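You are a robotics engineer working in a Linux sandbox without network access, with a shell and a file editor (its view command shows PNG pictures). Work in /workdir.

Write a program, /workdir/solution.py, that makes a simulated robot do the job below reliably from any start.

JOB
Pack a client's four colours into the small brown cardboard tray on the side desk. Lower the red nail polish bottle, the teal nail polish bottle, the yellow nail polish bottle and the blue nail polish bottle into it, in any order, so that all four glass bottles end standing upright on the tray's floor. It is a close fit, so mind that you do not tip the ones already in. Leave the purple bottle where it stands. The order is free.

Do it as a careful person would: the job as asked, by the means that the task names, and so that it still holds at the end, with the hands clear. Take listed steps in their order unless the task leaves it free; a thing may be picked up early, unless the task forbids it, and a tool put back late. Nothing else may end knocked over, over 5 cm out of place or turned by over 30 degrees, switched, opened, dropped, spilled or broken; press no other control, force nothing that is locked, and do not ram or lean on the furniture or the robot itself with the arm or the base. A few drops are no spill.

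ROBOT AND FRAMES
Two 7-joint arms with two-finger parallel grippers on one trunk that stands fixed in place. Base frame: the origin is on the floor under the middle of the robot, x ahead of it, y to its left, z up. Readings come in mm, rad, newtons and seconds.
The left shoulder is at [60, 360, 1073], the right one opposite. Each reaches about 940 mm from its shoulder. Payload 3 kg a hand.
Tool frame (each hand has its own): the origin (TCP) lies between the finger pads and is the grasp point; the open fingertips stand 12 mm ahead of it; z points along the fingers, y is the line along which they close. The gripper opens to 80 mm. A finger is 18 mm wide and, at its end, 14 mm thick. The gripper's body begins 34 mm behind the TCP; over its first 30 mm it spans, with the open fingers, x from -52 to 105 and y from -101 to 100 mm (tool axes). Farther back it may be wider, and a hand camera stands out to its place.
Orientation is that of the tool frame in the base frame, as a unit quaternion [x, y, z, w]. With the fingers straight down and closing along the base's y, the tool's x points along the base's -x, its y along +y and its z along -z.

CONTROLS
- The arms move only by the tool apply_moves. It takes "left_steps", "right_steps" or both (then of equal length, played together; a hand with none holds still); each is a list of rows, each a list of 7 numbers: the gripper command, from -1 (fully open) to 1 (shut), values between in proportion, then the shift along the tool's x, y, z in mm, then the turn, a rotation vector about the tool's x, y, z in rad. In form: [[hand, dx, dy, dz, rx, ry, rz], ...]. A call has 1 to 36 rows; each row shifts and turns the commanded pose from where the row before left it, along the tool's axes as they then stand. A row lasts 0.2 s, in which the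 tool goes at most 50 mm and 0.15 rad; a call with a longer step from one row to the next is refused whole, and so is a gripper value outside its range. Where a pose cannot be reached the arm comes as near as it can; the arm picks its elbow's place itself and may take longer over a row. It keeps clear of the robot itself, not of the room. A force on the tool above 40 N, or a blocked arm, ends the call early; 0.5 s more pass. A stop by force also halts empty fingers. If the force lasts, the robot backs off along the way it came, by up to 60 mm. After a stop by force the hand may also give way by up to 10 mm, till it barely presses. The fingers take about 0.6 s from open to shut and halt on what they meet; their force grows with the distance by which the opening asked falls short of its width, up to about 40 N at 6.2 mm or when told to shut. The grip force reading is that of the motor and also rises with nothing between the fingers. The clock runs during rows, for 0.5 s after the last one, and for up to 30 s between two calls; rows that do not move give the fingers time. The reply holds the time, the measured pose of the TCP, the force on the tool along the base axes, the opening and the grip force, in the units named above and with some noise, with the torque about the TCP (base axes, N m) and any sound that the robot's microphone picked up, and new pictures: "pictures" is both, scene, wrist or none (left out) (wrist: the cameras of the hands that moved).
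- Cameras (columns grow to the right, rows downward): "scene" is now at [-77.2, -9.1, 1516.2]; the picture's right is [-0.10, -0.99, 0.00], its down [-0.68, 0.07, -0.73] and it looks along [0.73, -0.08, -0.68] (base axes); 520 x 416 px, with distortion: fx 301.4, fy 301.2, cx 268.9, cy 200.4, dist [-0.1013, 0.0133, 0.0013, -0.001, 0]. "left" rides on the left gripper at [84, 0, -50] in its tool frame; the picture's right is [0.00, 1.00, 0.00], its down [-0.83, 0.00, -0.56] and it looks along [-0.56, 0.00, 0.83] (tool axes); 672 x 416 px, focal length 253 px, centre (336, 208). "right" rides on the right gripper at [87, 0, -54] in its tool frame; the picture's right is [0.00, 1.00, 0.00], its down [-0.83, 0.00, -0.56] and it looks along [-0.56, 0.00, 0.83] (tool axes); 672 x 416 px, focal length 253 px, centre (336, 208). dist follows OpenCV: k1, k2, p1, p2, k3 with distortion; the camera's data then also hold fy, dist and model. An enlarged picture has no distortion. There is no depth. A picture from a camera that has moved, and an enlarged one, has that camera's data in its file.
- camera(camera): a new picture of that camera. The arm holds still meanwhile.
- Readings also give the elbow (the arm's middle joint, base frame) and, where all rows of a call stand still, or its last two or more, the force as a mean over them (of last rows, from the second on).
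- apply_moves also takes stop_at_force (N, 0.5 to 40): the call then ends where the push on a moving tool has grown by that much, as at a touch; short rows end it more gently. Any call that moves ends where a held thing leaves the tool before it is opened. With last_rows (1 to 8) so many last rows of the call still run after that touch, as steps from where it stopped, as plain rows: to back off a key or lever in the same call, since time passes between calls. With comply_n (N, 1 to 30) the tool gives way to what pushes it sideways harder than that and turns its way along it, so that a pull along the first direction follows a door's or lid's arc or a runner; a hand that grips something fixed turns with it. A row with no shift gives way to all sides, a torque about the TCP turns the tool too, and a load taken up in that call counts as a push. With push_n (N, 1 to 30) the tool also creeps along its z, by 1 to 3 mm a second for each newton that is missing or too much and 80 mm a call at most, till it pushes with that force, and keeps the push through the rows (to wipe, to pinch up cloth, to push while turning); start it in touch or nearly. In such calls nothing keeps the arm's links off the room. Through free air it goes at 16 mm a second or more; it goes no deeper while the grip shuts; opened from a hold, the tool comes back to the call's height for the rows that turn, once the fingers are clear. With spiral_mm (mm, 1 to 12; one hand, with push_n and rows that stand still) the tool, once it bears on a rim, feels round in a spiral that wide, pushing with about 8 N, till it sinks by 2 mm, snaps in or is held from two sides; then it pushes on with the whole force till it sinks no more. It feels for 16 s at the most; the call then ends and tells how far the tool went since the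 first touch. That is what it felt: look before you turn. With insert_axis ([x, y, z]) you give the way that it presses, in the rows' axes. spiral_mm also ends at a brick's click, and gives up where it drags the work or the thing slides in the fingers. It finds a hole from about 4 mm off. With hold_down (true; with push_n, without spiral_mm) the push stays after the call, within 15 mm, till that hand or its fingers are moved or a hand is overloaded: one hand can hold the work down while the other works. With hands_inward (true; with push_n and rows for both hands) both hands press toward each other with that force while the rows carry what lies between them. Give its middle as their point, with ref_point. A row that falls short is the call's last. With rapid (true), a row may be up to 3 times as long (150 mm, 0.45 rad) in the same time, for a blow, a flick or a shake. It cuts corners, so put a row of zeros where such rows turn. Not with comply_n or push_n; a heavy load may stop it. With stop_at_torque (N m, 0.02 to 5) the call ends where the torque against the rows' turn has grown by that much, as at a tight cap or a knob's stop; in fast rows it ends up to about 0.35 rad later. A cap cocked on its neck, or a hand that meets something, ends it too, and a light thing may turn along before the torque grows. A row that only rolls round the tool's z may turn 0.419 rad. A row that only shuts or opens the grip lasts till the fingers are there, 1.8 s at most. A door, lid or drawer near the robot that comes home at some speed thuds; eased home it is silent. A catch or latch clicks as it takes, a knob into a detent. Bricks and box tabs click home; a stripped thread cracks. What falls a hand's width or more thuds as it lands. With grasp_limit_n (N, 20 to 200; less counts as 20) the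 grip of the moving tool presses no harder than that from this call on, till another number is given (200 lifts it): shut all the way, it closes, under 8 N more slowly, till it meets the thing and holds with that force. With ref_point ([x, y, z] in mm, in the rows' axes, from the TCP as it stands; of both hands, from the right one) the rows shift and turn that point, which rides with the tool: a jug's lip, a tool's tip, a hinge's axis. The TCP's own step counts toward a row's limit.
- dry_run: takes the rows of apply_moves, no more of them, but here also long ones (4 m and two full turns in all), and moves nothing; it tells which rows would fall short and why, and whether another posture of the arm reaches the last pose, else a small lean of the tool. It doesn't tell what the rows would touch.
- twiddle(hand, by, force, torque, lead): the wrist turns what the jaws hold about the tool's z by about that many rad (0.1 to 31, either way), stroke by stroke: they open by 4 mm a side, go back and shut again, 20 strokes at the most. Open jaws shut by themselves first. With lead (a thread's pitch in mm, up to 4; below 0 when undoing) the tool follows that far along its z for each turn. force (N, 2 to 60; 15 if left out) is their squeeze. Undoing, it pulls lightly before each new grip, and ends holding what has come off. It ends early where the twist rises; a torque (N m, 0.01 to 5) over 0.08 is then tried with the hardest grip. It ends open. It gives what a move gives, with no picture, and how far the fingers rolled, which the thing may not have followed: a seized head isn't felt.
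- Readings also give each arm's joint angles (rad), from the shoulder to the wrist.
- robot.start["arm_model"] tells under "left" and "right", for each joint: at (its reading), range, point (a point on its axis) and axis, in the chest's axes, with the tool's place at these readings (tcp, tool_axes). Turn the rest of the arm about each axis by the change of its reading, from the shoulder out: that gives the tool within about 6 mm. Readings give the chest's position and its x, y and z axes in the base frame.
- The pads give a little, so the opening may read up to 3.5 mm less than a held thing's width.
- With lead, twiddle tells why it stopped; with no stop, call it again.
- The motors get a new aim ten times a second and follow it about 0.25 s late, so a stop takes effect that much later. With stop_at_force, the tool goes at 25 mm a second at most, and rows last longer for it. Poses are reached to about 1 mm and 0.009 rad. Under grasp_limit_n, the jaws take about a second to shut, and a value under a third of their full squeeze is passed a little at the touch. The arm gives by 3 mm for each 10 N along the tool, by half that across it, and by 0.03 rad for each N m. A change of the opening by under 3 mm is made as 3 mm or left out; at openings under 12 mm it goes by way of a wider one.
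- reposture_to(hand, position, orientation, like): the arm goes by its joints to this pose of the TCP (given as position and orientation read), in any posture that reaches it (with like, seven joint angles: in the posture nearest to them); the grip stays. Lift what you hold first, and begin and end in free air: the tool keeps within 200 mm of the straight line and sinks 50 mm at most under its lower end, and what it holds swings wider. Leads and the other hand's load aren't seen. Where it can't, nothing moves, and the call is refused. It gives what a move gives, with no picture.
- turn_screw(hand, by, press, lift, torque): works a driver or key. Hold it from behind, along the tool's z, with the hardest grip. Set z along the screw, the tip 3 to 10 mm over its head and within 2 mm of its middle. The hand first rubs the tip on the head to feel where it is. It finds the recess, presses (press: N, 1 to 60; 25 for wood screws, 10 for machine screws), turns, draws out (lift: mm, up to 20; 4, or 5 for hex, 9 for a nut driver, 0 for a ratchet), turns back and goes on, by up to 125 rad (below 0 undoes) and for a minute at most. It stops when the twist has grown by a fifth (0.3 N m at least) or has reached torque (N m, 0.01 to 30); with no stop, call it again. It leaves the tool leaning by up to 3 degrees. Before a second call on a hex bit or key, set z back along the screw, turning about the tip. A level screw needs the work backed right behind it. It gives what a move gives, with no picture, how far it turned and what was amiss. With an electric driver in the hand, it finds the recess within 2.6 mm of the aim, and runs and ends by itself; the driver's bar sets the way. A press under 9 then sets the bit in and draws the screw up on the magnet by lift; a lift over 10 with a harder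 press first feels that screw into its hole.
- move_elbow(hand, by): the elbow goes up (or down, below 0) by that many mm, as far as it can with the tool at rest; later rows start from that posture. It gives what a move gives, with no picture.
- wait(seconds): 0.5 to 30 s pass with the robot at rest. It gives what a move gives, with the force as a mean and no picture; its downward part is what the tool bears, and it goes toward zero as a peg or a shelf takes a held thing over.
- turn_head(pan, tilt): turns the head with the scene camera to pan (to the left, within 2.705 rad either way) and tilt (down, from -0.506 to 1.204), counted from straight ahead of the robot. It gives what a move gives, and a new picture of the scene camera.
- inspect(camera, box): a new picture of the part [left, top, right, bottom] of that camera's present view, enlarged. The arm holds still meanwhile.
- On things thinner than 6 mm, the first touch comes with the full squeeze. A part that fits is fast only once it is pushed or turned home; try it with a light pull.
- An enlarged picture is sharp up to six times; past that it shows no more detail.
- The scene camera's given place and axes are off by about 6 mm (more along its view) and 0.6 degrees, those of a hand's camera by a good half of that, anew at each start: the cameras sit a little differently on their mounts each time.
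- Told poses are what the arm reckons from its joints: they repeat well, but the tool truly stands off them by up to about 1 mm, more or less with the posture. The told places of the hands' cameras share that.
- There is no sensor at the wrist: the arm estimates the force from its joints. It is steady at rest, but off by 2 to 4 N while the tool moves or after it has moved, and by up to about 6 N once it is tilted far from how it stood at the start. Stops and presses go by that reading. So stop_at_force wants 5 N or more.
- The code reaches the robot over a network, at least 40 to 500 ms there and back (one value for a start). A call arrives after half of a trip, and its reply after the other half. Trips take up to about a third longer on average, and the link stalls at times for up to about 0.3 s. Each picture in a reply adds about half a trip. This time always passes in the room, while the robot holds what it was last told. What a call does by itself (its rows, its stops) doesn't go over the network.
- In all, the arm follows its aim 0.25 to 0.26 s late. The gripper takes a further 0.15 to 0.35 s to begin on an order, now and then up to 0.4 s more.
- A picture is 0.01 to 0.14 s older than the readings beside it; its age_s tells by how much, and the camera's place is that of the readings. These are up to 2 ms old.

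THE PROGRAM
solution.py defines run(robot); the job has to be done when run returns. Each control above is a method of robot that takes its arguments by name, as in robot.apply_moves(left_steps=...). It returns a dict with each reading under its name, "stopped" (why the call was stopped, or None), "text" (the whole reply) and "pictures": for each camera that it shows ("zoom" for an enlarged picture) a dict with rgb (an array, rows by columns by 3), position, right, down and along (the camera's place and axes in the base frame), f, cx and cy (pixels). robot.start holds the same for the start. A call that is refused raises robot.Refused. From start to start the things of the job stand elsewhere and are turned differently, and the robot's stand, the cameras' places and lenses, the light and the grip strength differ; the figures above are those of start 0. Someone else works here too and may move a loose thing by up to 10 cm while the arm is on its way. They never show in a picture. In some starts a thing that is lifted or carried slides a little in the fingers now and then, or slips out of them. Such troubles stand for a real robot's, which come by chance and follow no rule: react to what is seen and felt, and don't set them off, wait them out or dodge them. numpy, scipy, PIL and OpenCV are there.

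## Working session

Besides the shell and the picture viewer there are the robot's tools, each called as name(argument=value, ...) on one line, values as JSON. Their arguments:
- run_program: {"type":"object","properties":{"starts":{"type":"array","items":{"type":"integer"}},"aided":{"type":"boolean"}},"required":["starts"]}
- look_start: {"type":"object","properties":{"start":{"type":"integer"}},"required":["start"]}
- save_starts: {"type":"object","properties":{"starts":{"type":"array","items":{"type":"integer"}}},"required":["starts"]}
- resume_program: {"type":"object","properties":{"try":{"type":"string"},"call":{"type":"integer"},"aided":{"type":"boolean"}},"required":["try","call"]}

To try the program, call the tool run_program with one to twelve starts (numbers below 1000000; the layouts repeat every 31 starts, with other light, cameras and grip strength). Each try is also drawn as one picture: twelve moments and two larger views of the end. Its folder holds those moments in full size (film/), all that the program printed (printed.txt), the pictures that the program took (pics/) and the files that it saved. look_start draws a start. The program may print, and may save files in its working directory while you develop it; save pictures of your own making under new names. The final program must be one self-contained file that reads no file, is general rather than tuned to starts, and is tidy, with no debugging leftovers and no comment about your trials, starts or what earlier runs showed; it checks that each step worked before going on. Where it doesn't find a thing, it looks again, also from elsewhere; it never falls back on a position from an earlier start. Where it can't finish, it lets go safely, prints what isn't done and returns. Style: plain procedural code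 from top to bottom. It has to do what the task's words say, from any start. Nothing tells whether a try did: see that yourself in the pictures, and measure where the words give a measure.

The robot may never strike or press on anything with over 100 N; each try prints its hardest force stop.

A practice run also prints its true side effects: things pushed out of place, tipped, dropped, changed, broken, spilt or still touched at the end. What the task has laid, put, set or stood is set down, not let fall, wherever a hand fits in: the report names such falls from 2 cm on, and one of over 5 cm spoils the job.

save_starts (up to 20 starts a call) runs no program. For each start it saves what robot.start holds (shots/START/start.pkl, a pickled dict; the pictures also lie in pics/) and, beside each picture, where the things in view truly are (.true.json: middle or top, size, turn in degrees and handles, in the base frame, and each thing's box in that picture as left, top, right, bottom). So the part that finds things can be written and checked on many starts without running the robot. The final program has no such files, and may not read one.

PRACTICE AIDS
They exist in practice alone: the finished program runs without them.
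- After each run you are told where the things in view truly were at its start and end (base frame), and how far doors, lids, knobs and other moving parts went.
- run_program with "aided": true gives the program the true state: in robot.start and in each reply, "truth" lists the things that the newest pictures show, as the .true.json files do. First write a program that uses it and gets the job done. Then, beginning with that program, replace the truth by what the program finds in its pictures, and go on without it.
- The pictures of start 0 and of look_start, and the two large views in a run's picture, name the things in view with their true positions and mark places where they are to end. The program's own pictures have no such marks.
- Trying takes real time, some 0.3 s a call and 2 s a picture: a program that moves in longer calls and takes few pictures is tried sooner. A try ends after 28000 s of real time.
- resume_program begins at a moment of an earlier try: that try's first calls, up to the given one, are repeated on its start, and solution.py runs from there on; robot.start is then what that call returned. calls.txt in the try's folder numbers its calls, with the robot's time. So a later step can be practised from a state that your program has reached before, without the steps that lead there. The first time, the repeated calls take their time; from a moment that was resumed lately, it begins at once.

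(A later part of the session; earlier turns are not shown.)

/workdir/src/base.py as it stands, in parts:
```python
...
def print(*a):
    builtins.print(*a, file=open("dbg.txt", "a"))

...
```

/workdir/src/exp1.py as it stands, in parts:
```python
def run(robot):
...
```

View /workdir/v/a.png

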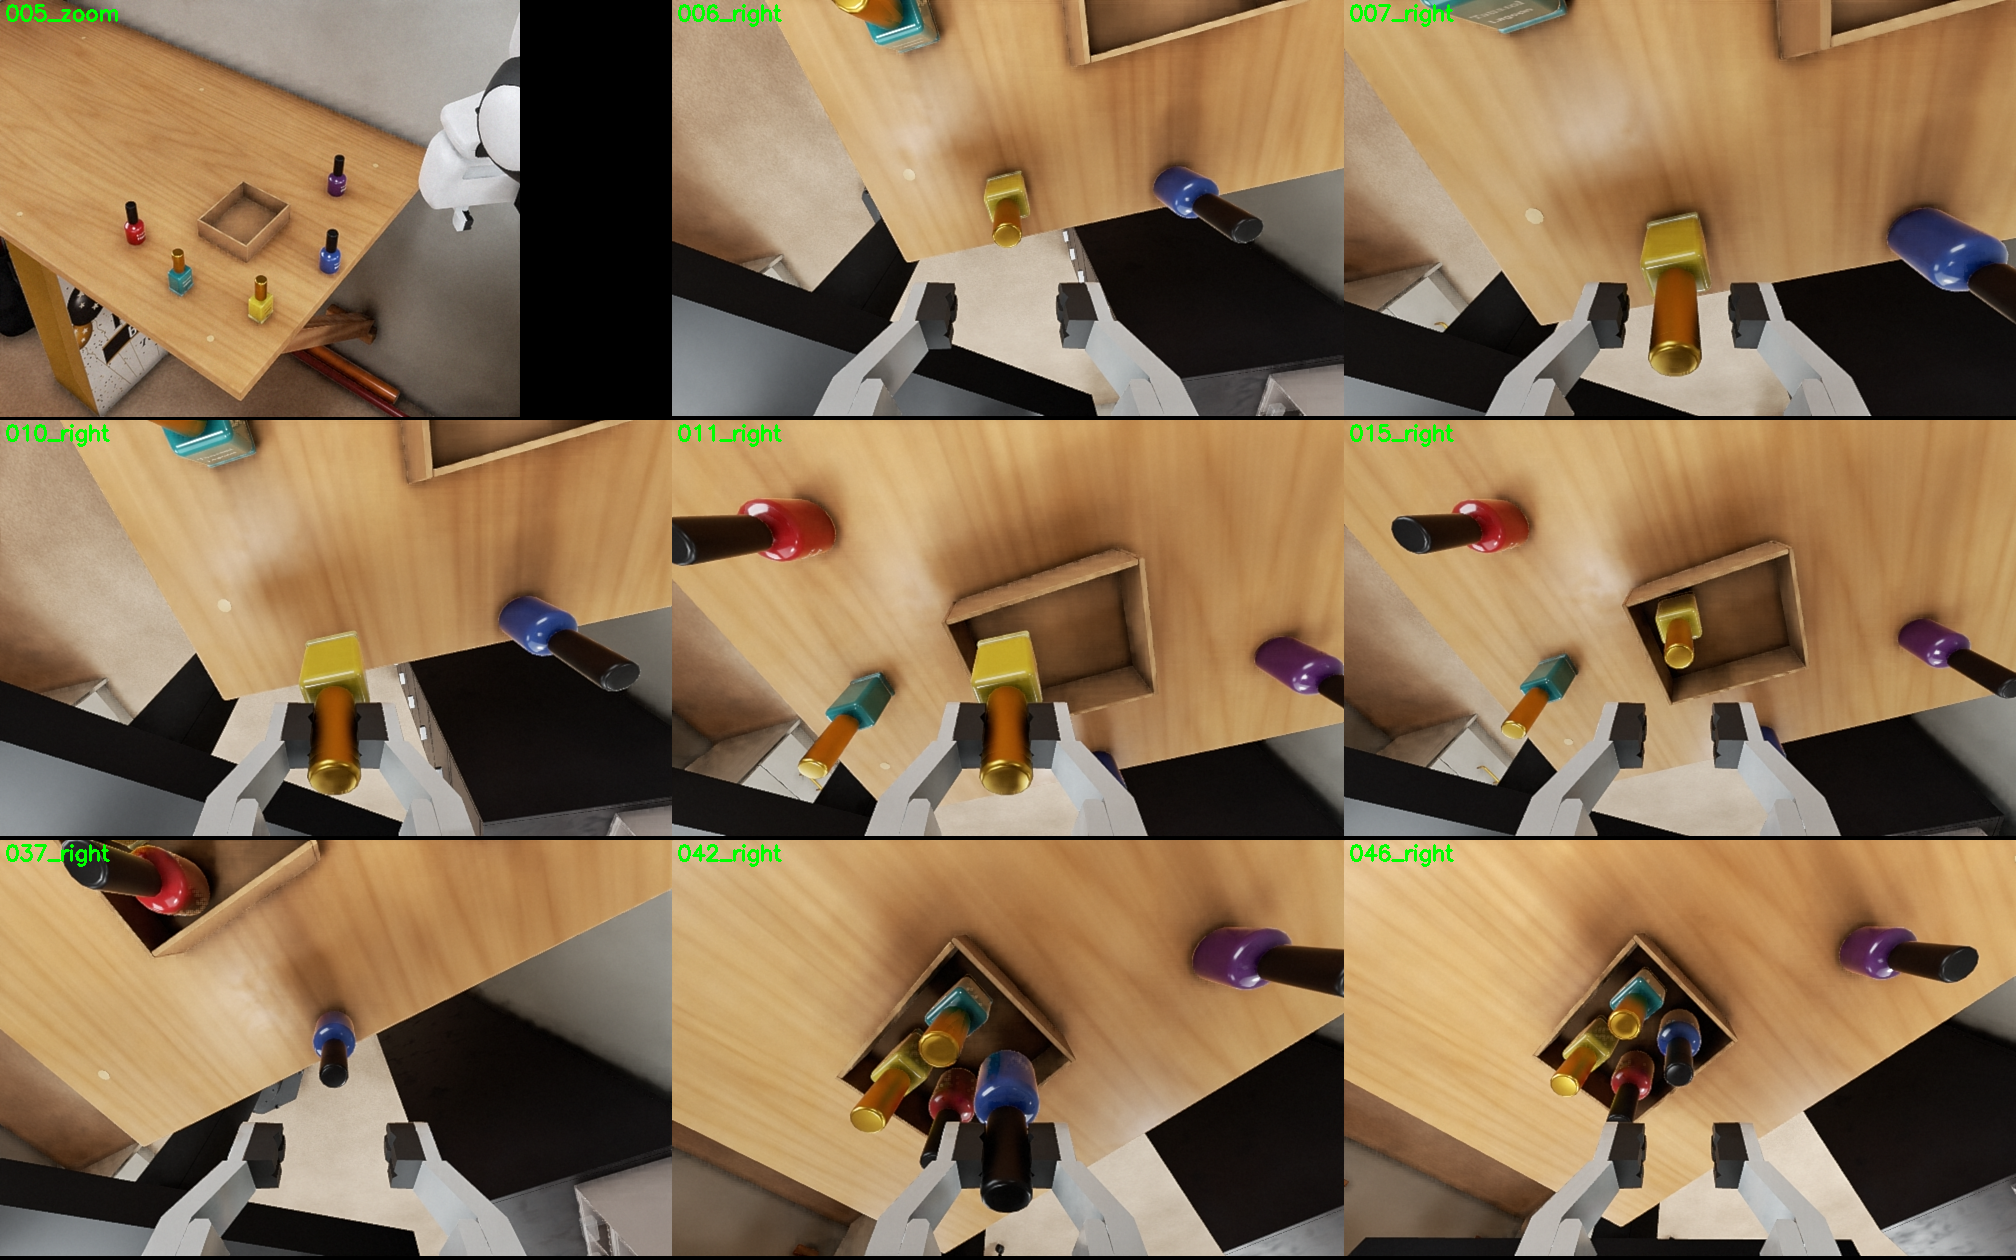

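```bash
cd /workdir; cat > data.py <<'EOF'
import pickle,glob,numpy as np,json,os
from scipy.optimize import linear_sum_assignment
from scipy.spatial.transform import Rotation as Rot
OFF=dict(red=(0,170),teal=(-106,106),yellow=(-170,0),blue=(-99,-113),purple=(64,-163))
def tray0(s):
    for c in ('scene','right','left'):
        for t in json.load(open(f'shots/{s%31}/pics/000_{c}.true.json'))['things']:
            if t['name']=='trinket tray' and 'top' in t: return np.array(t['top'])-[0,0,3]
def load(run):
    s=int(run.split('start')[1]); T=tray0(s); out=[]
    th={c:dict(c=T+[*d,19],yaw=-45,tilt=0,k=T+[*d,56]) for c,d in OFF.items()}
    for cam,r in pickle.load(open(run+'/log.pkl','rb')):
        seen=[t for t in r['truth'] if t['name']=='nail polish bottle']; caps=[t for t in r['truth'] if t['name']=='nail polish bottle cap']
        names=list(th); now={}
        if seen:
            C=np.array([[np.sqrt(np.linalg.norm(np.array(t['centre'])-th[c]['c']))+1000*((min(t['size'])<26)!=(c in('teal','yellow'))) for c in names] for t in seen])
            for i,j in zip(*linear_sum_assignment(C)):
                t=seen[i]; b=dict(c=np.array(t['centre']),yaw=t['yaw'],tilt=t['tilt']); b['k']=b['c']+[0,0,37]
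                if t['tilt']>2 and caps:
                    k=min(caps,key=lambda k:abs(np.linalg.norm(k['centre']-b['c'])-37)); b['k']=np.array(k['centre'])
                th[names[j]]=b; now[names[j]]=b
        for name,p in r['pictures'].items():
            out.append(dict(run=run,start=s,cam=name,reply=r,pic=p,truth={c:dict(b) for c,b in th.items()},seen=set(now),tray=T))
    return out
def everything():
    return [v for run in sorted(glob.glob('runs/006_*'))+['runs/005_start0','runs/005_start3'] for v in load(run)]
if __name__=='__main__':
    D=everything(); print(len(D)); 
    from collections import Counter; print(Counter(v['cam'] for v in D)); print(D[0]['pic'].keys(), D[0]['reply'].keys())
EOF
python3 data.py
cat > col.py <<'EOF'
from data import *
import cv2
D=everything()
ring=np.array([[np.cos(a),np.sin(a),0] for a in np.arange(16)*np.pi/8])
def proj(p,P): A=np.array([p['right'],p['down'],p['along']]); q=(P-p['position'])@A.T; return q[:,:2]/q[:,2:]*p['f']+[p['cx'],p['cy']],q[:,2]
def fill(p,P):
    m=np.zeros(p['rgb'].shape[:2],np.uint8); u,z=proj(p,P)
    if z.min()>10: cv2.fillConvexPoly(m,cv2.convexHull(u.astype(np.int32)),1)
    return m>0
S={}
for v in D:
    if v['cam'] not in('left','right'): continue
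    p=v['pic']; rgb=cv2.GaussianBlur(p['rgb'].astype(np.float32),(0,0),0.8)
    # desk colour
    g=v['tray']+np.array([[x,y,0] for x in range(-120,121,10) for y in range(-120,121,10) if max(abs(x),abs(y))>70])
    u,z=proj(p,g); ok=(z>0)&(u[:,0]>0)&(u[:,0]<671)&(u[:,1]>0)&(u[:,1]<280)
    if ok.sum()<30: continue
    px=rgb[u[ok,1].astype(int),u[ok,0].astype(int)]; d=np.median(px,0)
    S.setdefault('desk',[]).append(np.c_[px,np.tile(d,(len(px),1))])
    for c in v['seen']:
        b=v['truth'][c]
        if b['tilt']>2: continue
        body=fill(p,b['c']+np.vstack([ring*8+[0,0,h] for h in(-8,12)])); cap=fill(p,b['c']+np.vstack([ring*4+[0,0,h] for h in(26,50)])); big=fill(p,b['c']+np.vstack([ring*12+[0,0,h] for h in(19,56)]))
        body[280:]=0; cap[280:]=0
        for k,m in((c,body&~big),('gold' if c in('teal','yellow') else 'black',cap)):
            px=rgb[m][::7]
            if len(px): S.setdefault(k,[]).append(np.c_[px,np.tile(d,(len(px),1))])
S={k:np.vstack(x) for k,x in S.items()}
pickle.dump(S,open('v/col.pkl','wb'))
im=np.full((800,1600,3),255,np.uint8)
cols=dict(desk=(120,120,120),red=(0,0,255),teal=(180,180,0),yellow=(0,220,220),blue=(255,0,0),purple=(200,0,200),gold=(0,120,255),black=(0,0,0))
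for k,x in S.items():
    x=x[np.random.permutation(len(x))[:2500]]
    L=np.log(x[:,:3]+8)-np.log(x[:,3:]+8); a=L[:,0]-L[:,1]; b=L[:,2]-L[:,1]; l=L.mean(1)
    print(k,len(x),np.percentile(a,[5,50,95]).round(2),np.percentile(b,[5,50,95]).round(2),np.percentile(l,[5,50,95]).round(2))
    for i in range(len(x)):
        cv2.circle(im,(int(400+a[i]*200),int(400-b[i]*200)),1,cols[k],-1); cv2.circle(im,(int(1400+l[i]*200),int(400-b[i]*200)),1,cols[k],-1)
cv2.imwrite('v/a.png',im)
print(np.unique(S['desk'][:,3:].round(-1),axis=0)[::4])
EOF
python3 col.py
```

```text
276
Counter({'right': 169, 'left': 49, 'scene': 38, 'zoom': 20})
dict_keys(['position', 'right', 'down', 'along', 'f', 'cx', 'cy', 'fy', 'dist', 'model', 'age_s', 'rgb']) dict_keys(['stopped', 'text', 'time_s', 'left_position', 'left_orientation', 'left_wrist_force', 'left_moment', 'left_finger_gap', 'left_gripper_force', 'left_joint angles', 'left_elbow', 'right_position', 'right_orientation', 'right_wrist_force', 'right_moment', 'right_finger_gap', 'right_gripper_force', 'right_joint angles', 'right_elbow', "right joints allow a turn about the tool's z of", 'chest position', 'chest axes', 'head pan, tilt', 'truth', 'pictures'])
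desk 2500 [-0.13 -0.    0.09] [-0.09 -0.    0.19] [-0.5  -0.    0.25]
red 2500 [0.17 1.   1.42] [-0.16  0.35  0.51] [-1.75 -0.97 -0.13]
black 2500 [-0.28  0.08  0.29] [-0.07  0.17  0.45] [-2.03 -1.72 -0.68]
yellow 2500 [-0.23 -0.09  0.14] [-1.1  -0.69  0.02] [-1.38 -0.41  0.21]
gold 2500 [-0.1   0.26  0.46] [-1.45 -1.1  -0.22] [-1.24 -0.87 -0.02]
blue 2500 [-0.73 -0.45 -0.17] [0.65 1.   1.13] [-1.05 -0.64 -0.15]
teal 2500 [-1.33 -0.78 -0.14] [-0.04  0.35  0.47] [-1.47 -0.65  0.03]
purple 2500 [-0.14  0.4   0.55] [0.59 1.03 1.21] [-1.05 -0.73  0.13]
[[130.  90.  60.]
 [150. 100.  60.]
 [160. 110.  70.]
 [170. 110.  70.]
 [170. 130.  90.]
 [180. 130.  80.]
 [180. 140. 100.]
 [190. 140.  90.]
 [200. 140.  90.]
 [200. 160. 100.]
 [210. 170. 110.]
 [220. 170. 110.]
 [240. 200. 140.]]
```

View /workdir/v/a.png

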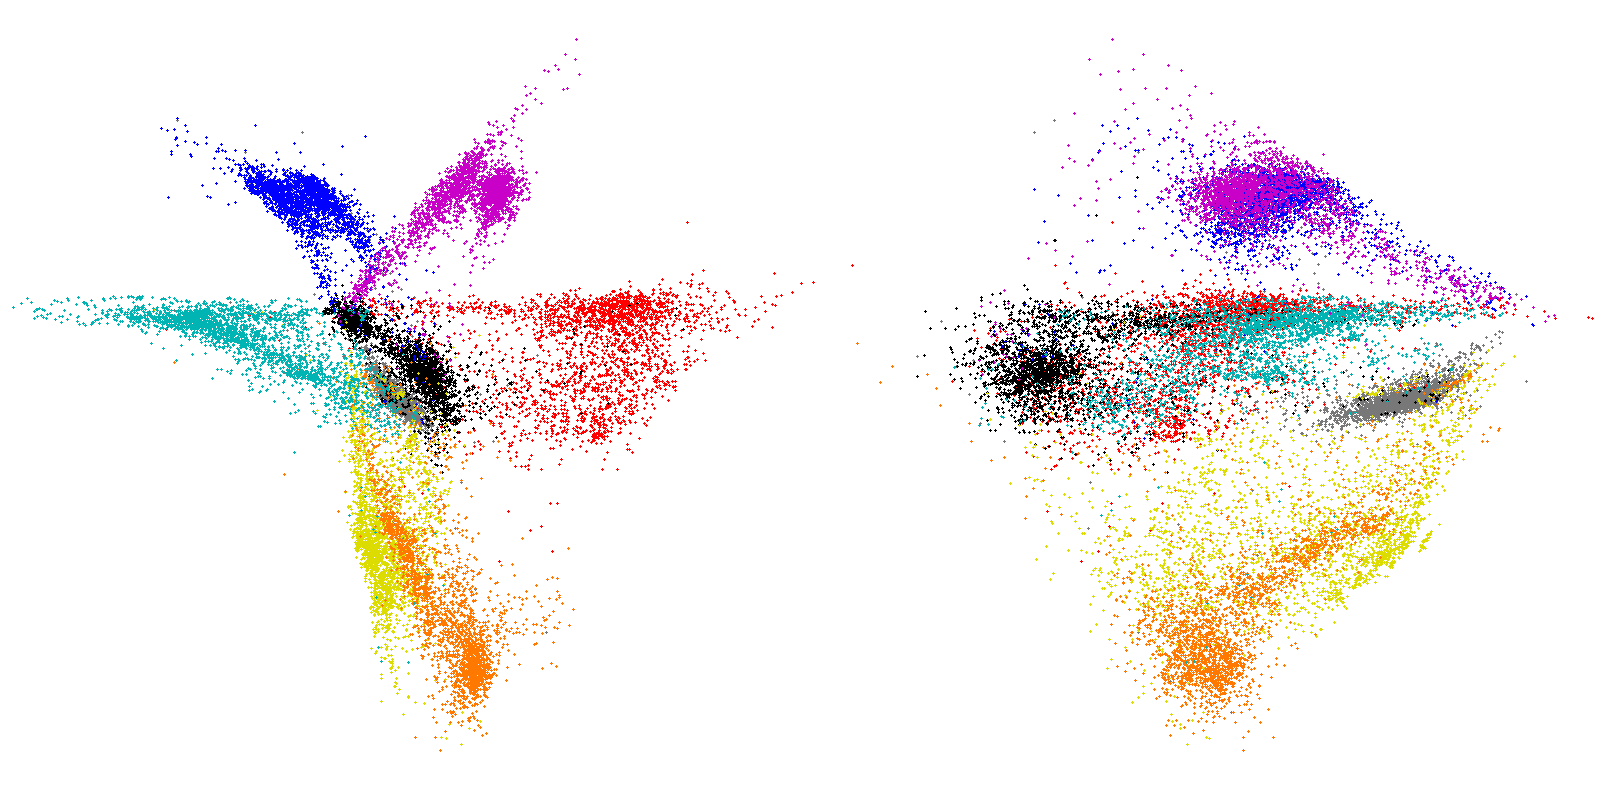

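```bash
cd /workdir; cat > mem.py <<'EOF'
from data import *
import cv2,sys
def ramp(x,lo,hi): return np.clip((x-lo)/(hi-lo),0,1)
def tints(rgb):
    L=np.log(cv2.GaussianBlur(rgb.astype(np.float32),(0,0),0.7)+8)
    t=np.dstack([L[...,0]-L[...,1],L[...,2]-L[...,1],L.mean(2)])
    wood=t[(t[...,0]>0.1)&(t[...,0]<0.5)&(t[...,1]<-0.22)&(t[...,1]>-0.7)]
    wood=wood[wood[:,2]>=np.percentile(wood[:,2],40)]
    return t,np.median(wood,0)
def maps(rgb):
    t,d=tints(rgb); a,b,l=np.moveaxis(t-d,2,0)
    return dict(red=ramp(a,.3,.7)*ramp(b,.75,.55), teal=ramp(a,-.28,-.55)*ramp(b,.72,.52), blue=ramp(b,.5,.78)*ramp(a,0,-.2), purple=ramp(b,.55,.8)*ramp(a,-.02,.15),
      yellow=ramp(b,-.12,-.42)*ramp(a+.25*b,-.02,-.16), gold=ramp(b,-.2,-.55)*ramp(a+.25*b,-.32,-.16)*ramp(a,.85,.65), black=ramp(l,-.8,-1.3)*ramp(abs(a),.65,.4)*ramp(b,-.45,-.2)*ramp(b,.8,.6))
cols=dict(red=(255,0,0),teal=(0,200,200),yellow=(255,255,0),blue=(0,0,255),purple=(200,0,200),gold=(255,120,0),black=(255,255,255))
def show(rgb):
    m=maps(rgb); return np.clip(sum(m[k][...,None]*np.array(c) for k,c in cols.items()),0,255).astype(np.uint8)
if __name__=='__main__':
    D=[v for v in everything() if v['cam']!='scene']; rng=np.random.default_rng(int(sys.argv[1])); ims=[]
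    for i in rng.choice(len(D),8,replace=False):
        rgb=D[i]['pic']['rgb']; c=np.zeros((416,672*2,3),np.uint8); c[:rgb.shape[0],:rgb.shape[1]]=rgb; c[:rgb.shape[0],672:672+rgb.shape[1]]=show(rgb); ims.append(c)
    g=np.vstack([np.hstack(ims[i:i+2]) for i in range(0,8,2)]); cv2.imwrite('v/a.png',cv2.resize(g[...,::-1],None,fx=.75,fy=.75,interpolation=cv2.INTER_AREA))
EOF
python3 mem.py 1
```

```text
(no output)
```

View /workdir/v/a.png

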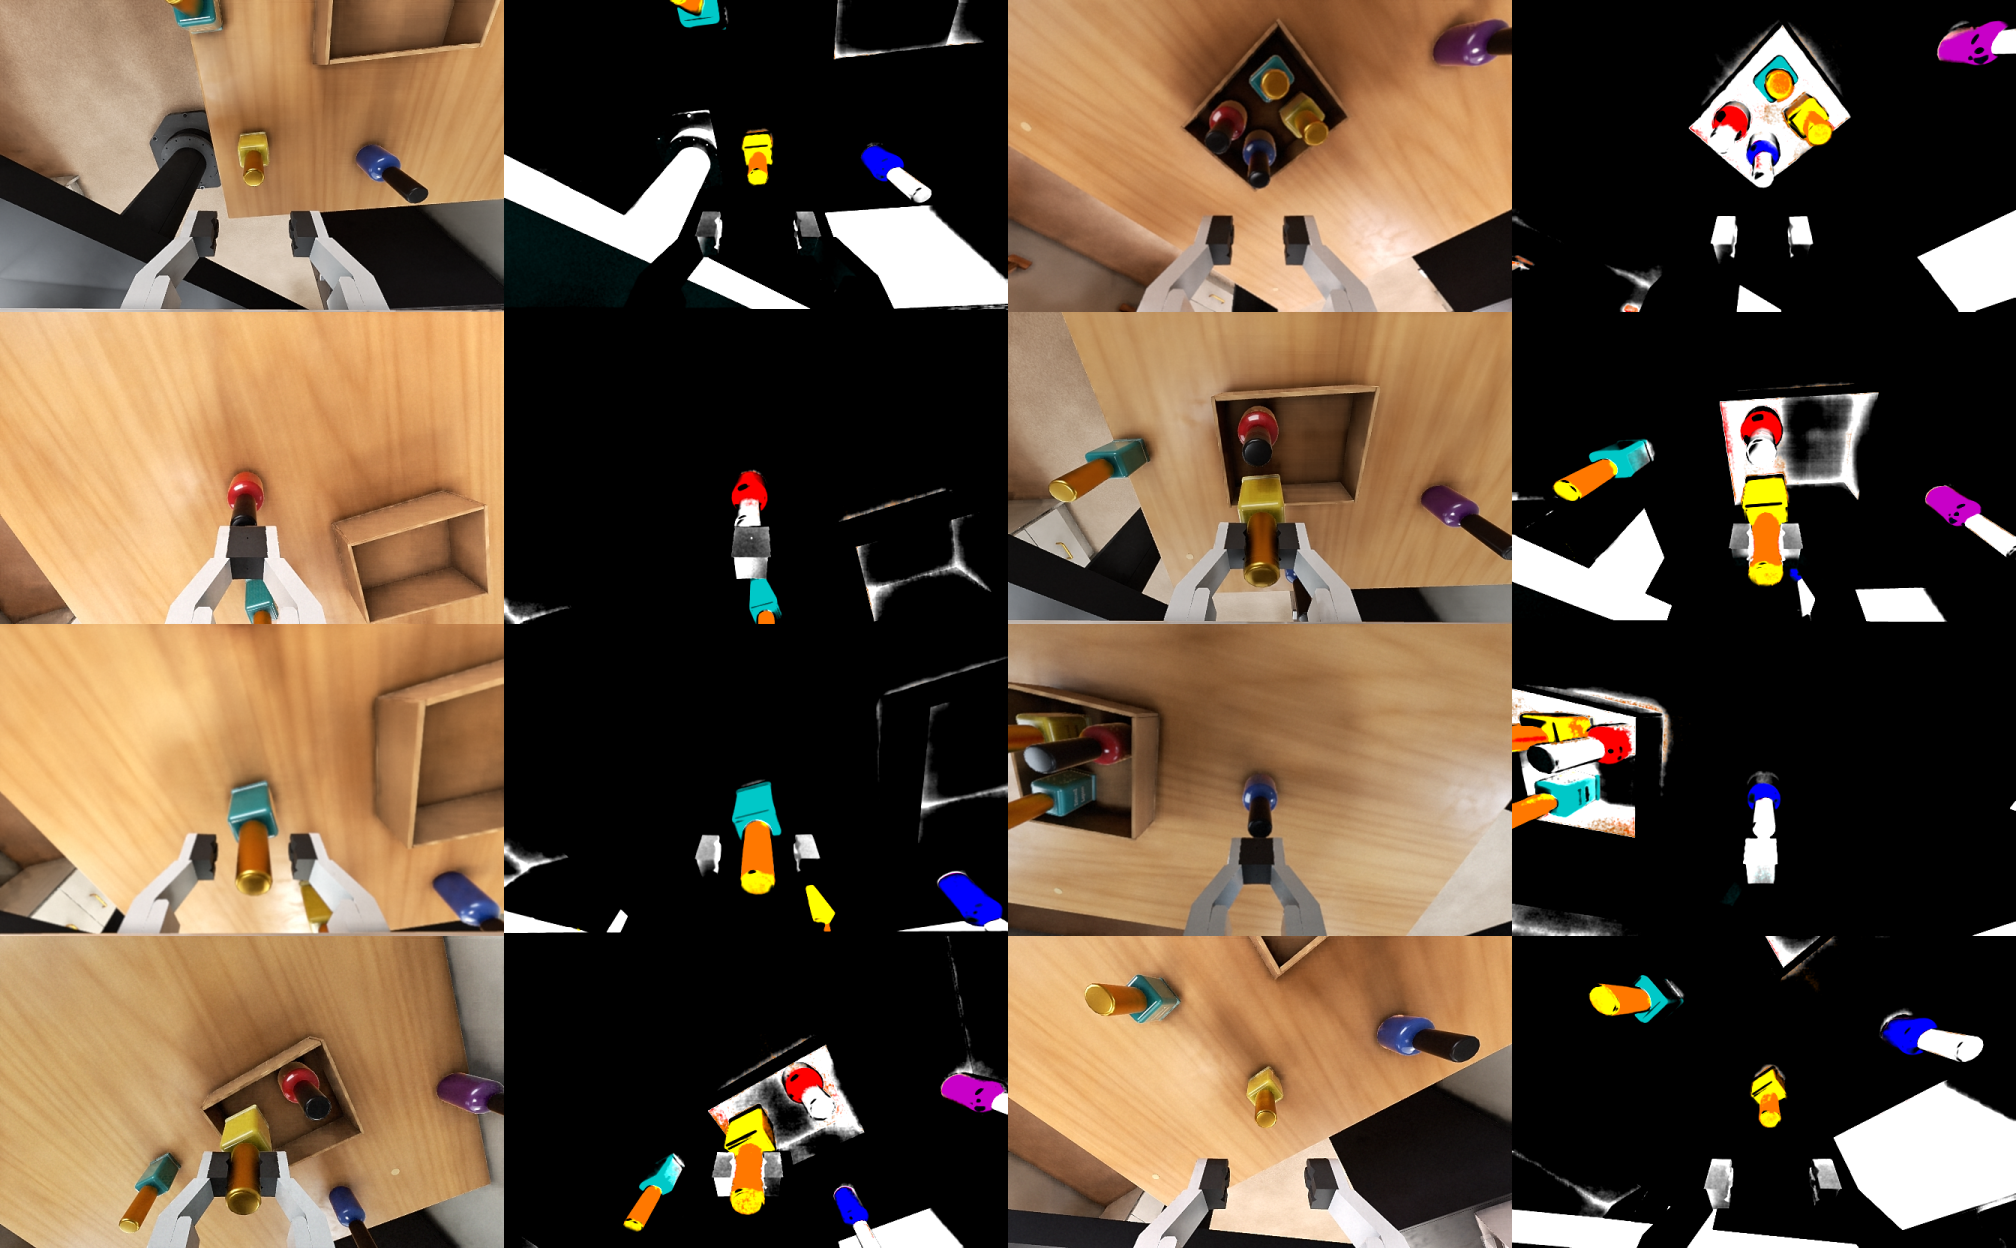

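```bash
cd /workdir; cat > vis.py <<'EOF'
import cv2
import numpy as np
from scipy.ndimage import map_coordinates
from scipy.optimize import least_squares
from scipy.spatial.transform import Rotation as Rot

UP = np.array([0.0, 0.0, 1.0])
DESK = 770.0
SQUARE = ("teal", "yellow")
CIRCLE = np.array([[np.cos(a), np.sin(a), 0.0] for a in np.arange(16) * np.pi / 8])
CORNERS = np.array([[1, 1, 0], [-1, 1, 0], [-1, -1, 0], [1, -1, 0.0]])

def turned(v):
    return Rot.from_rotvec(v).as_matrix()

def ramp(x, zero, one):
    return np.clip((x - zero) / (one - zero), 0, 1)

def project(view, points):
    q = (points - view["eye"]) @ view["axes"].T
    return q[..., :2] / np.maximum(q[..., 2:], 5.0) * view["f"] + view["centre"]

def sample(image, px):
    return map_coordinates(image, [px[..., 1], px[..., 0]], order=1, mode="nearest")

def pad_edges(gap):
    edges = [((9, 8.9, 7.8), (9, 9.06, -4.7), (0, 1, 0)), ((6, 7.4, -6.16), (-7.5, 7.4, -6.16), (0, 1, 0)),
             ((9, 2, 9.32), (9, 6.5, 9.32), (0, 0, 1)), ((-9, 2, -5.24), (-9, 6, -5.24), (-1, 0, 0))]
    one = np.array([(p + [0, gap / 2, 0], np.subtract(b, a) / 20, out) for a, b, out in edges for p in np.linspace(a, b, 6)])
    return np.concatenate([one, one * [1, -1, 1]]).transpose(1, 0, 2)

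def remounted(view, x):
    return dict(view, eye=view["eye"] + x[:3], axes=view["axes"] @ turned(x[3:]))

def mount_error(view, grey, gap):
    """view is in tool frame"""
    points, along, outward = pad_edges(gap)
    px = project(view, points)
    normal = (project(view, points + along) - px)[:, ::-1] * [1, -1]
    normal *= (np.sign(((project(view, points + outward) - px) * normal).sum(1)) / np.linalg.norm(normal, axis=1))[:, None]
    shifts = np.mgrid[-24:25, -24:25].reshape(2, -1, 1).transpose(1, 2, 0)
    inside, outside = (sample(grey, px + shifts + s * normal) for s in (-3, 3))
    shift = shifts[(np.minimum(outside - inside, 60) - inside / 2).mean(1).argmax(), 0]
    x = np.r_[-shift @ view["axes"][:2] * 95 / view["f"], 0, 0, 0]
    spread = np.repeat([2.5, 0.005], 3)
    for reach in (5, 4, 3):
        s = np.arange(-reach, reach + 0.1, 0.25)
        px = project(remounted(view, x), points)
        line = px[:, None] + s[:, None] * normal[:, None]
        rise = sample(grey, line + normal[:, None]) - sample(grey, line - normal[:, None])
        weight = np.maximum(rise - 0.6 * rise.max(1)[:, None], 0) * (abs(s - s[rise.argmax(1)][:, None]) < 2.5) + 1e-9
        px += normal * (weight @ s / weight.sum(1))[:, None]
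        sharp = rise.max(1) > 15
        fit = least_squares(lambda x: np.r_[2 * sharp * ((project(remounted(view, x), points) - px) * normal).sum(1), x / spread],
                            x, loss="soft_l1", x_scale=spread)
        x = fit.x
    return x, (sharp & (abs(fit.fun[:len(px)]) < 1.2)).mean()

def colour_maps(rgb):
    log = np.log(cv2.GaussianBlur(rgb.astype(np.float32), (0, 0), 0.7) + 8)
    tint = np.dstack([log[..., 0] - log[..., 1], log[..., 2] - log[..., 1], log.mean(2)])
    wood = tint[(abs(tint[..., 0] - 0.3) < 0.2) & (abs(tint[..., 1] + 0.46) < 0.24)]
    if len(wood):
        tint -= np.median(wood[wood[:, 2] >= np.percentile(wood[:, 2], 40)], 0)
    r, b, light = np.moveaxis(tint, 2, 0)
    return dict(light=light,
                red=ramp(r, .3, .7) * ramp(b, .75, .55), teal=ramp(r, -.28, -.55) * ramp(b, .72, .52),
                blue=ramp(b, .5, .78) * ramp(r, 0, -.2), purple=ramp(b, .55, .8) * ramp(r, -.02, .15),
                yellow=ramp(b, -.12, -.42) * ramp(r + b / 4, -.02, -.16),
                gold=ramp(b, -.2, -.55) * ramp(r + b / 4, -.32, -.16) * ramp(r, .85, .65),
                black=ramp(light, -.8, -1.3) * ramp(abs(r), .65, .4) * ramp(b, -.45, -.2) * ramp(b, .8, .6))

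def stack(section, levels):
    return np.vstack([section * r + UP * h for r, h in levels])

def shapes(s):
    return {False: (stack(CIRCLE, [(s[0], 1), (s[0], s[1]), (s[2], 36)]), stack(CIRCLE, [(s[0]-1, 24), (s[0]-1, s[1]), (s[2], 35)]), stack(CIRCLE, [(s[3], s[4]), (s[5], s[6])])),
            True: (stack(CORNERS * [s[7], s[8], 0], [(1, 1), (1, s[9])]), stack(CORNERS * [s[7]-1.5, s[8]-1.5, 0], [(1, 24), (1, s[9]-1)]), stack(CIRCLE, [(s[10], s[11]), (s[12], s[13])]))}
S0 = np.array([15, 30, 9, 8.5, 38, 8.2, 74, 14, 11.5, 35, 8.5, 38, 8.2, 74.])
SHAPES = shapes(S0)

def depth_inside(view, points, px):
    corners = project(view, points)
    hull = corners[cv2.convexHull(corners.astype(np.float32), returnPoints=False)[:, 0]]
    normal = (np.roll(hull, -1, 0) - hull)[:, ::-1] * [-1, 1]
    normal /= np.linalg.norm(normal, axis=1)[:, None] + 1e-9
    return (normal @ px.T - (hull * normal).sum(1)[:, None]).min(0)

def paint(mask, view, points, value):
    corners = np.clip(project(view, points), -4000, 4000).round().astype(np.int32)
    cv2.fillConvexPoly(mask, cv2.convexHull(corners), value)

def patch(view, colour, points, margin, hidden):
    centre = points.mean(0)
    scale = view["f"] / np.linalg.norm(centre - view["eye"])
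    mask = np.zeros(hidden.shape, np.uint8)
    paint(mask, view, points, 1)
    near = (cv2.distanceTransform(1 - mask, cv2.DIST_L2, 3) < margin * scale) & ~hidden
    step = max(1, int(round(scale)))
    rows, cols = np.nonzero(near[::step, ::step])
    rows, cols = rows * step, cols * step
    return dict(view=view, px=np.c_[cols, rows].astype(float), scale=scale, area=(step / scale) ** 2,
                maps=[view["maps"][k] for k in (colour, "gold" if colour in SQUARE else "black")], at=(rows, cols))

def misfit(part, colour, p, R, soft, values):
    view = part["view"]
    body, core, cap = (0.5 + 0.5 * np.tanh(depth_inside(view, p + s @ R.T, part["px"]) / soft) for s in SHAPES[colour in SQUARE])
    whole = np.maximum(body, cap)
    if (view["eye"] - p) @ R[:, 2] < 38:
        cap = cap * (1 - body)
    core = core * (1 - cap)
    return np.r_[values[0] - np.clip(values[0], core, np.maximum(whole, core)), values[1] - np.clip(values[1], cap, whole)] * np.sqrt(part["area"])

def shifted(p, R, pivot, twist):
    Q = turned(twist[3:])
    return pivot + Q @ (p - pivot) + twist[:3], Q @ R

def fit_bottle(parts, colour, p, R, freedom, pivot, softs=(3.0, 1.0)):
    x = np.zeros(len(freedom))
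    for soft in softs:
        px = [max(soft * part["scale"] * 0.8, 0.9) for part in parts]
        values = [[(cv2.GaussianBlur(m, (0, 0), s * 0.7) if soft > 1 else m)[part["at"]] for m in part["maps"]] for part, s in zip(parts, px)]
        def residual(x):
            pose = shifted(p, R, pivot, x @ freedom)
            return np.concatenate([misfit(part, colour, *pose, s, v) for part, s, v in zip(parts, px, values)] + [2 * x])
        fit = least_squares(residual, x, xtol=1e-3, ftol=1e-3, max_nfev=20)
        x = fit.x
    return (*shifted(p, R, pivot, x @ freedom), 2 * fit.cost)

def finger_hulls(gap):
    g = gap / 2
    tip = np.vstack([CORNERS * [11, 8, 0] + [0, g + 7, 12], CORNERS * [11, 10, 0] + [0, g + 9, -9]])
    shank = np.vstack([CORNERS * [12, 8, 0] + [0, g + 12, -7], CORNERS * [14, 14, 0] + [0, g + 20, -36]])
    return [h * [1, s, 1] for h in (tip, shank) for s in (1, -1)]
EOF
cat > views.py <<'EOF'
from data import *
from vis import *
def base_view(p): return dict(eye=np.array(p['position']),axes=np.array([p['right'],p['down'],p['along']]),f=p['f'],centre=np.array([p['cx'],p['cy']])-.5)
def toolpose(r,h): return np.array(r[h+'_position']),Rot.from_quat(r[h+'_orientation']).as_matrix()
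def tool_view(r,h):
    v=base_view(r['pictures'][h]); p,R=toolpose(r,h); return dict(v,eye=(v['eye']-p)@R,axes=v['axes']@R)
def calib(r,h):
    g=cv2.GaussianBlur(r['pictures'][h]['rgb'].astype(np.float32).mean(2),(0,0),.7)
    return mount_error(tool_view(r,h),g,r[h+'_finger_gap'])
def make(r,h,x):
    p,R=toolpose(r,h); v=remounted(tool_view(r,h),x); v=dict(v,eye=p+R@v['eye'],axes=v['axes']@R.T); rgb=r['pictures'][h]['rgb']
    v['maps']=colour_maps(rgb); v['rgb']=rgb; m=np.zeros(rgb.shape[:2],np.uint8)
    for hull in finger_hulls(r[h+'_finger_gap']): paint(m,v,p+hull@R.T,1)
    v['hidden']=m>0; v['tool']=(p,R); v['gap']=r[h+'_finger_gap']; return v
def true_pose(b):
    a=(b['k']-b['c'])/np.linalg.norm(b['k']-b['c']); R=turned(UP*np.radians(b['yaw']))
    if b['tilt']>2: ax=np.cross(UP,a); R=turned(ax/(np.linalg.norm(ax)+1e-9)*np.arccos(a[2]))@R
    return b['c']-19*a,R
if __name__=='__main__':
    D=[v for v in everything() if v['cam'] in('left','right')]; X={}
    for v in D:
        k=(v['start'],v['cam'])
        if k not in X:
            X[k]=[(80,*calib(pickle.load(open(f"shots/{v['start']}/start.pkl",'rb')),v['cam']))]
        g=v['reply'][v['cam']+'_finger_gap']
        if g>24: X[k].append((g,*calib(v['reply'],v['cam'])))
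    for k,L in X.items():
        good=np.array([x for g,x,q in L if q>.7]); print(k,np.round([q for g,x,q in L],1)); 
        print('   ',np.round(L[0][1]*[1,1,1,1e3,1e3,1e3],1),np.round(np.median(good,0)*[1,1,1,1e3,1e3,1e3],1),np.round(good.std(0)*[1,1,1,1e3,1e3,1e3],1))
    pickle.dump({k:np.median([x for g,x,q in L if q>.7],0) for k,L in X.items()},open('v/mounts.pkl','wb'))
EOF
time python3 views.py
```

```text
(1, 'right') [1.  0.3 0.3 1.  0.4 1.  1.  0.4 1.  1.  0.4]
    [-5.4  1.6  5.6  0.3  0.3 -0.4] [-7.5  1.8  5.7 -0.6  7.4 -1.2] [0.8 0.2 0.2 0.9 2.9 0.6]
(2, 'right') [1.  0.4]
    [-4.8 -1.   6.8  7.2 -4.5 -3.9] [-4.8 -1.   6.8  7.2 -4.5 -3.9] [0. 0. 0. 0. 0. 0.]
(2, 'left') [1.  0.9 0.9 0.9 0.9 0.9 1.  1.  1.  0.9 0.9 0.9 1.  1.  1.  1. ]
    [ 3.   1.8 -0.8 -3.2  3.8  2.2] [ 2.4  1.5  0.2 -2.2 14.1  0.7] [0.3 0.2 0.5 0.9 4.7 0.7]
(27, 'right') [1.  1.  1.  1.  0.8 0.9 1.  0.9 1.  1.  1. ]
    [-4.  -1.4 -0.1 -4.9  1.7  0. ] [-2.  -1.6  0.8 -4.7  5.5 -2.1] [0.7 0.4 0.8 2.5 6.8 2.2]
(27, 'left') [0.9 1.  1.  0.9]
    [ 4.5  0.5 -1.  -2.6  0.6 -1.1] [ 3.6 -0.  -0.5 -5.1  8.6 -0.2] [0.4 0.3 0.5 1.2 5.7 0.6]
(4, 'right') [1.  1.  0.9 1.  0.9 1.  1.  0.9 1.  1.  0.9 1.  1.  0.9]
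    [-2.2 -0.4  1.1 -1.4  0.4  1.8] [-3.5  1.2  1.6 -0.3  5.7  0.3] [0.4 0.5 0.7 1.1 5.8 0.9]
(5, 'right') [1.  0.5 0.8 0.9 0.7 1.  1.  1. ]
    [ 2.3  1.5 -2.5 -1.3 -2.3  0.8] [ 3.6 -0.1 -1.2 -1.1  2.7 -0.7] [0.5 0.6 0.6 0.9 3.1 0.9]
(5, 'left') [0.8 1.  1.  0.9 1.  1.  0.9]
    [-0.8  1.5  3.3 -2.2 -1.  -1.4] [-2.3  0.9  4.4 -0.7  7.3  0.8] [0.6 0.3 0.5 0.8 4.2 0.9]
(6, 'right') [1.  1.  1.  1.  0.9 1.  1.  0.9 0.9 1.  1.  1.  1.  0.9 0.8 0.9 1. ]
    [-1.1 -3.3  4.3 -4.2 -6.4 -1.5] [ 1.1 -2.8  5.4 -2.   0.  -4.1] [0.6 0.3 0.4 1.4 2.4 2.1]
(7, 'right') [0.2 1.  1.  1.  0.2 0.5 1.  0.8 0.4 1.  1.  1.  1.  0.6]
    [-2.1 -4.2  1.4 -2.6 35.2 -3. ] [ 6.8  0.4 -6.5  1.9  9.8 -3.7] [0.3 0.2 0.6 1.7 6.1 0.8]
(8, 'right') [1.  1.  1.  1.  1.  1.  1.  0.8 1.  1.  1.  1.  1.  0.9 0.8 0.9 0.1 0.9
 0.9 0.9]
    [ 7.3  5.1 -3.9  0.  -0.6 -2.7] [ 5.9  3.3 -3.2 -1.2  3.4 -2.2] [0.5 0.5 0.7 1.9 4.7 1.5]
(0, 'right') [1.  0.9 1.  0.8 0.7 0.9 1.  0.9 0.9 1.  0.9 0.8 0.8 0.9]
    [ 2.2  0.4 -2.3  3.2  7.8 -3.7] [ 1.  -1.4 -1.4 -0.2 18.5 -5.7] [0.6 0.5 0.8 2.  9.  2.4]
(3, 'right') [1.  1.  0.9 1.  0.9 0.9 1.  0.8]
    [ 1.4 -1.4 -3.  -3.2  7.1  3.1] [ 2.5 -0.2 -2.6 -2.9  6.  -1.3] [0.5 0.5 0.9 2.1 5.9 1.6]
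(3, 'left') [1.  0.9 0.9 0.9 0.9 1.  0.9]
    [-0.8 -0.5  5.7  2.6  1.3 -2. ] [-1.2 -1.3  5.7  1.8  1.9 -1.7] [0.3 0.4 0.3 2.  2.3 0.8]
real	0m7.048s
user	0m6.694s
sys	0m0.403s
```

```bash
cd /workdir; cat > ev1.py <<'EOF'
from views import *
import vis,time,sys
M=pickle.load(open('v/mounts.pkl','rb'))
D=[v for v in everything() if v['cam'] in('left','right')]
STAND={False:np.array([[10,0,0,0,0,0],[0,10,0,0,0,0.]]),True:np.array([[10,0,0,0,0,0],[0,10,0,0,0,0.],[0,0,0,0,0,.5]])}
def hidden_for(V,truth,c):
    m=np.zeros(V['hidden'].shape,np.uint8)
    for o,b in truth.items():
        if o!=c:
            p,R=true_pose(b)
            for s in SHAPES[o in SQUARE][::2]: paint(m,V,p+s@R.T,1)
    return (cv2.dilate(m,np.ones((5,5)))>0)|V['hidden']
rows=[]; rng=np.random.default_rng(0); t0=time.time(); cases=[]
for i,v in enumerate(D):
    V=make(v['reply'],v['cam'],M[v['start'],v['cam']])
    for c in v['seen']:
        b=v['truth'][c]
        if b['tilt']>2 or b['c'][2]>795: continue
        p,R=true_pose(b); pts=p+np.vstack(SHAPES[c in SQUARE])@R.T; u=project(V,pts)
        if u.min()<0 or u[:,0].max()>671 or u[:,1].max()>415: continue
        hid=hidden_for(V,v['truth'],c)
        if hid[u[:,1].astype(int),u[:,0].astype(int)].mean()>.3: continue
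        p0=p+np.r_[rng.normal(0,3,2),0]; part=patch(V,c,pts+p0-p,10,hid)
        q,Q,cost=fit_bottle([part],c,p0,R@turned(UP*rng.normal(0,.15)) if c in SQUARE else R,STAND[c in SQUARE],p0)
        d=p+50*UP-V['eye']; rad=np.r_[d[:2],0]/np.linalg.norm(d[:2]); e=q-p
        tgt=np.linalg.norm(V['tool'][0][:2]-p[:2])<8
        rows.append((i,v['start'],'red teal yellow blue purple'.split().index(c),tgt,p[2]>771.5,V['tool'][0][2],np.linalg.norm(d),e@rad,e@np.cross(UP,rad),np.degrees(Rot.from_matrix(R.T@Q).as_rotvec()[2]),cost,np.degrees(np.arccos(-d[2]/np.linalg.norm(d)))))
        cases.append((i,c))
A=np.array(rows,float); print(len(A),(time.time()-t0)/len(A)); np.set_printoptions(precision=2,suppress=True,linewidth=200)
for name,sel in (('target hover',(A[:,3]>0)&(A[:,4]==0)&(A[:,5]>860)),('target low',(A[:,3]>0)&(A[:,4]==0)&(A[:,5]<860)),('other desk',(A[:,3]==0)&(A[:,4]==0)),('tray',A[:,4]>0)):
    for k in range(5):
        B=A[sel&(A[:,2]==k)]
        if len(B): print(name,k,len(B),'mean',B[:,7:10].mean(0),'sd',B[:,7:10].std(0),'max',abs(B[:,7:10]).max(0),'cost',np.percentile(B[:,10],[50,100]))
pickle.dump((A,cases),open('v/ev1.pkl','wb'))
EOF
python3 ev1.py
```

```text
366 0.06029587104672291
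target hover 0 19 mean [1.5  0.22 0.  ] sd [1.15 0.39 0.  ] max [4.4  0.81 0.  ] cost [147.51 205.54]
target hover 1 9 mean [ 1.38 -0.11  0.56] sd [0.56 0.52 1.61] max [2.39 0.9  3.72] cost [ 96.1  137.08]
target hover 2 12 mean [-0.24 -0.19 -2.79] sd [0.91 0.42 4.54] max [1.73 0.87 8.57] cost [73.14 96.27]
target hover 3 15 mean [1.1  0.18 0.  ] sd [1.07 0.39 0.  ] max [3.78 1.34 0.  ] cost [128.98 165.45]
target low 0 13 mean [-0.02  0.11  0.  ] sd [0.63 0.42 0.  ] max [1.34 0.76 0.  ] cost [162.81 203.97]
target low 1 9 mean [ 0.36  0.03 -1.62] sd [0.87 0.39 2.86] max [2.06 0.92 6.53] cost [117.59 142.17]
target low 2 10 mean [-1.85 -0.13 -3.53] sd [0.92 0.31 5.42] max [3.25 0.56 9.93] cost [136.12 211.91]
target low 3 11 mean [-0.14  0.15  0.  ] sd [0.46 0.36 0.  ] max [0.79 1.12 0.  ] cost [151.44 197.66]
other desk 0 8 mean [-1.37  1.47  0.  ] sd [1.32 1.25 0.  ] max [3.17 2.97 0.  ] cost [401.8  588.77]
other desk 1 27 mean [0.96 0.67 0.18] sd [1.42 0.72 4.36] max [3.56 1.8  7.5 ] cost [225.36 360.44]
other desk 2 1 mean [-2.17  2.73 -5.09] sd [0. 0. 0.] max [2.17 2.73 5.09] cost [214.54 214.54]
other desk 3 43 mean [ 0.65 -1.16  0.  ] sd [2.79 1.24 0.  ] max [7.86 3.71 0.  ] cost [ 525.45 1867.69]
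other desk 4 28 mean [-1.53 -1.28  0.  ] sd [1.29 0.68 0.  ] max [3.61 2.39 0.  ] cost [383.32 591.94]
tray 0 49 mean [2.27 1.23 0.  ] sd [3.24 2.55 0.  ] max [ 8.66 12.57  0.  ] cost [1018.17 1481.3 ]
tray 1 54 mean [2.08 0.11 0.35] sd [1.74 1.21 3.29] max [5.57 3.48 9.57] cost [111.05 707.46]
tray 2 50 mean [0.29 0.25 0.27] sd [1.85 0.95 6.46] max [ 5.39  2.74 14.07] cost [125.92 624.8 ]
tray 3 8 mean [ 0.88 -0.74  0.  ] sd [0.55 0.92 0.  ] max [1.7  2.42 0.  ] cost [1177.33 1256.01]
```

```bash
cd /workdir; cat > ov.py <<'EOF'
from views import *
def crop(V,c,poses,size=300,maps=False):
    p,R=poses[0]; u=project(V,p+np.vstack(SHAPES[c in SQUARE])@R.T); m=(u.max(0)+u.min(0))/2; k=size/(np.ptp(u,axis=0).max()*1.3)
    src=V['rgb']
    if maps: src=(np.dstack([V['maps'][c],V['maps']['gold' if c in SQUARE else 'black'],V.get('hidden',0*V['maps'][c])])*255).astype(np.uint8)
    im=cv2.warpAffine(src,np.array([[k,0,size/2-k*m[0]],[0,k,size/2-k*m[1]]]),(size,size),flags=cv2.INTER_CUBIC)
    for (p,R),col in zip(poses,((0,255,0),(255,0,255))):
        for s in SHAPES[c in SQUARE][::2]:
            q=(project(V,p+s@R.T)-m)*k+size/2; cv2.polylines(im,[cv2.convexHull((q*8).astype(np.int32))],True,col,1,cv2.LINE_AA,3)
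    return im
def grid(ims,cols,out='v/a.png'):
    while len(ims)%cols: ims.append(ims[0]*0)
    cv2.imwrite(out,np.vstack([np.hstack(ims[i:i+cols]) for i in range(0,len(ims),cols)])[...,::-1])
if __name__=='__main__':
    M=pickle.load(open('v/mounts.pkl','rb')); D=[v for v in everything() if v['cam'] in('left','right')]; A,cases=pickle.load(open('v/ev1.pkl','rb'))
    rng=np.random.default_rng(1); ims=[]
    for k in range(4):
        for sel in ((A[:,3]>0)&(A[:,5]>860)&(A[:,4]==0),(A[:,3]>0)&(A[:,5]<860)&(A[:,4]==0),(A[:,3]==0)&(A[:,4]==0)):
            idx=np.nonzero(sel&(A[:,2]==k))[0]
            for j in rng.choice(idx,2):
                i,c=cases[j]; v=D[i]; V=make(v['reply'],v['cam'],M[v['start'],v['cam']]); ims.append(crop(V,c,[true_pose(v['truth'][c])]))
    grid(ims,6)
EOF
python3 ov.py
```

```text
(no output)
```

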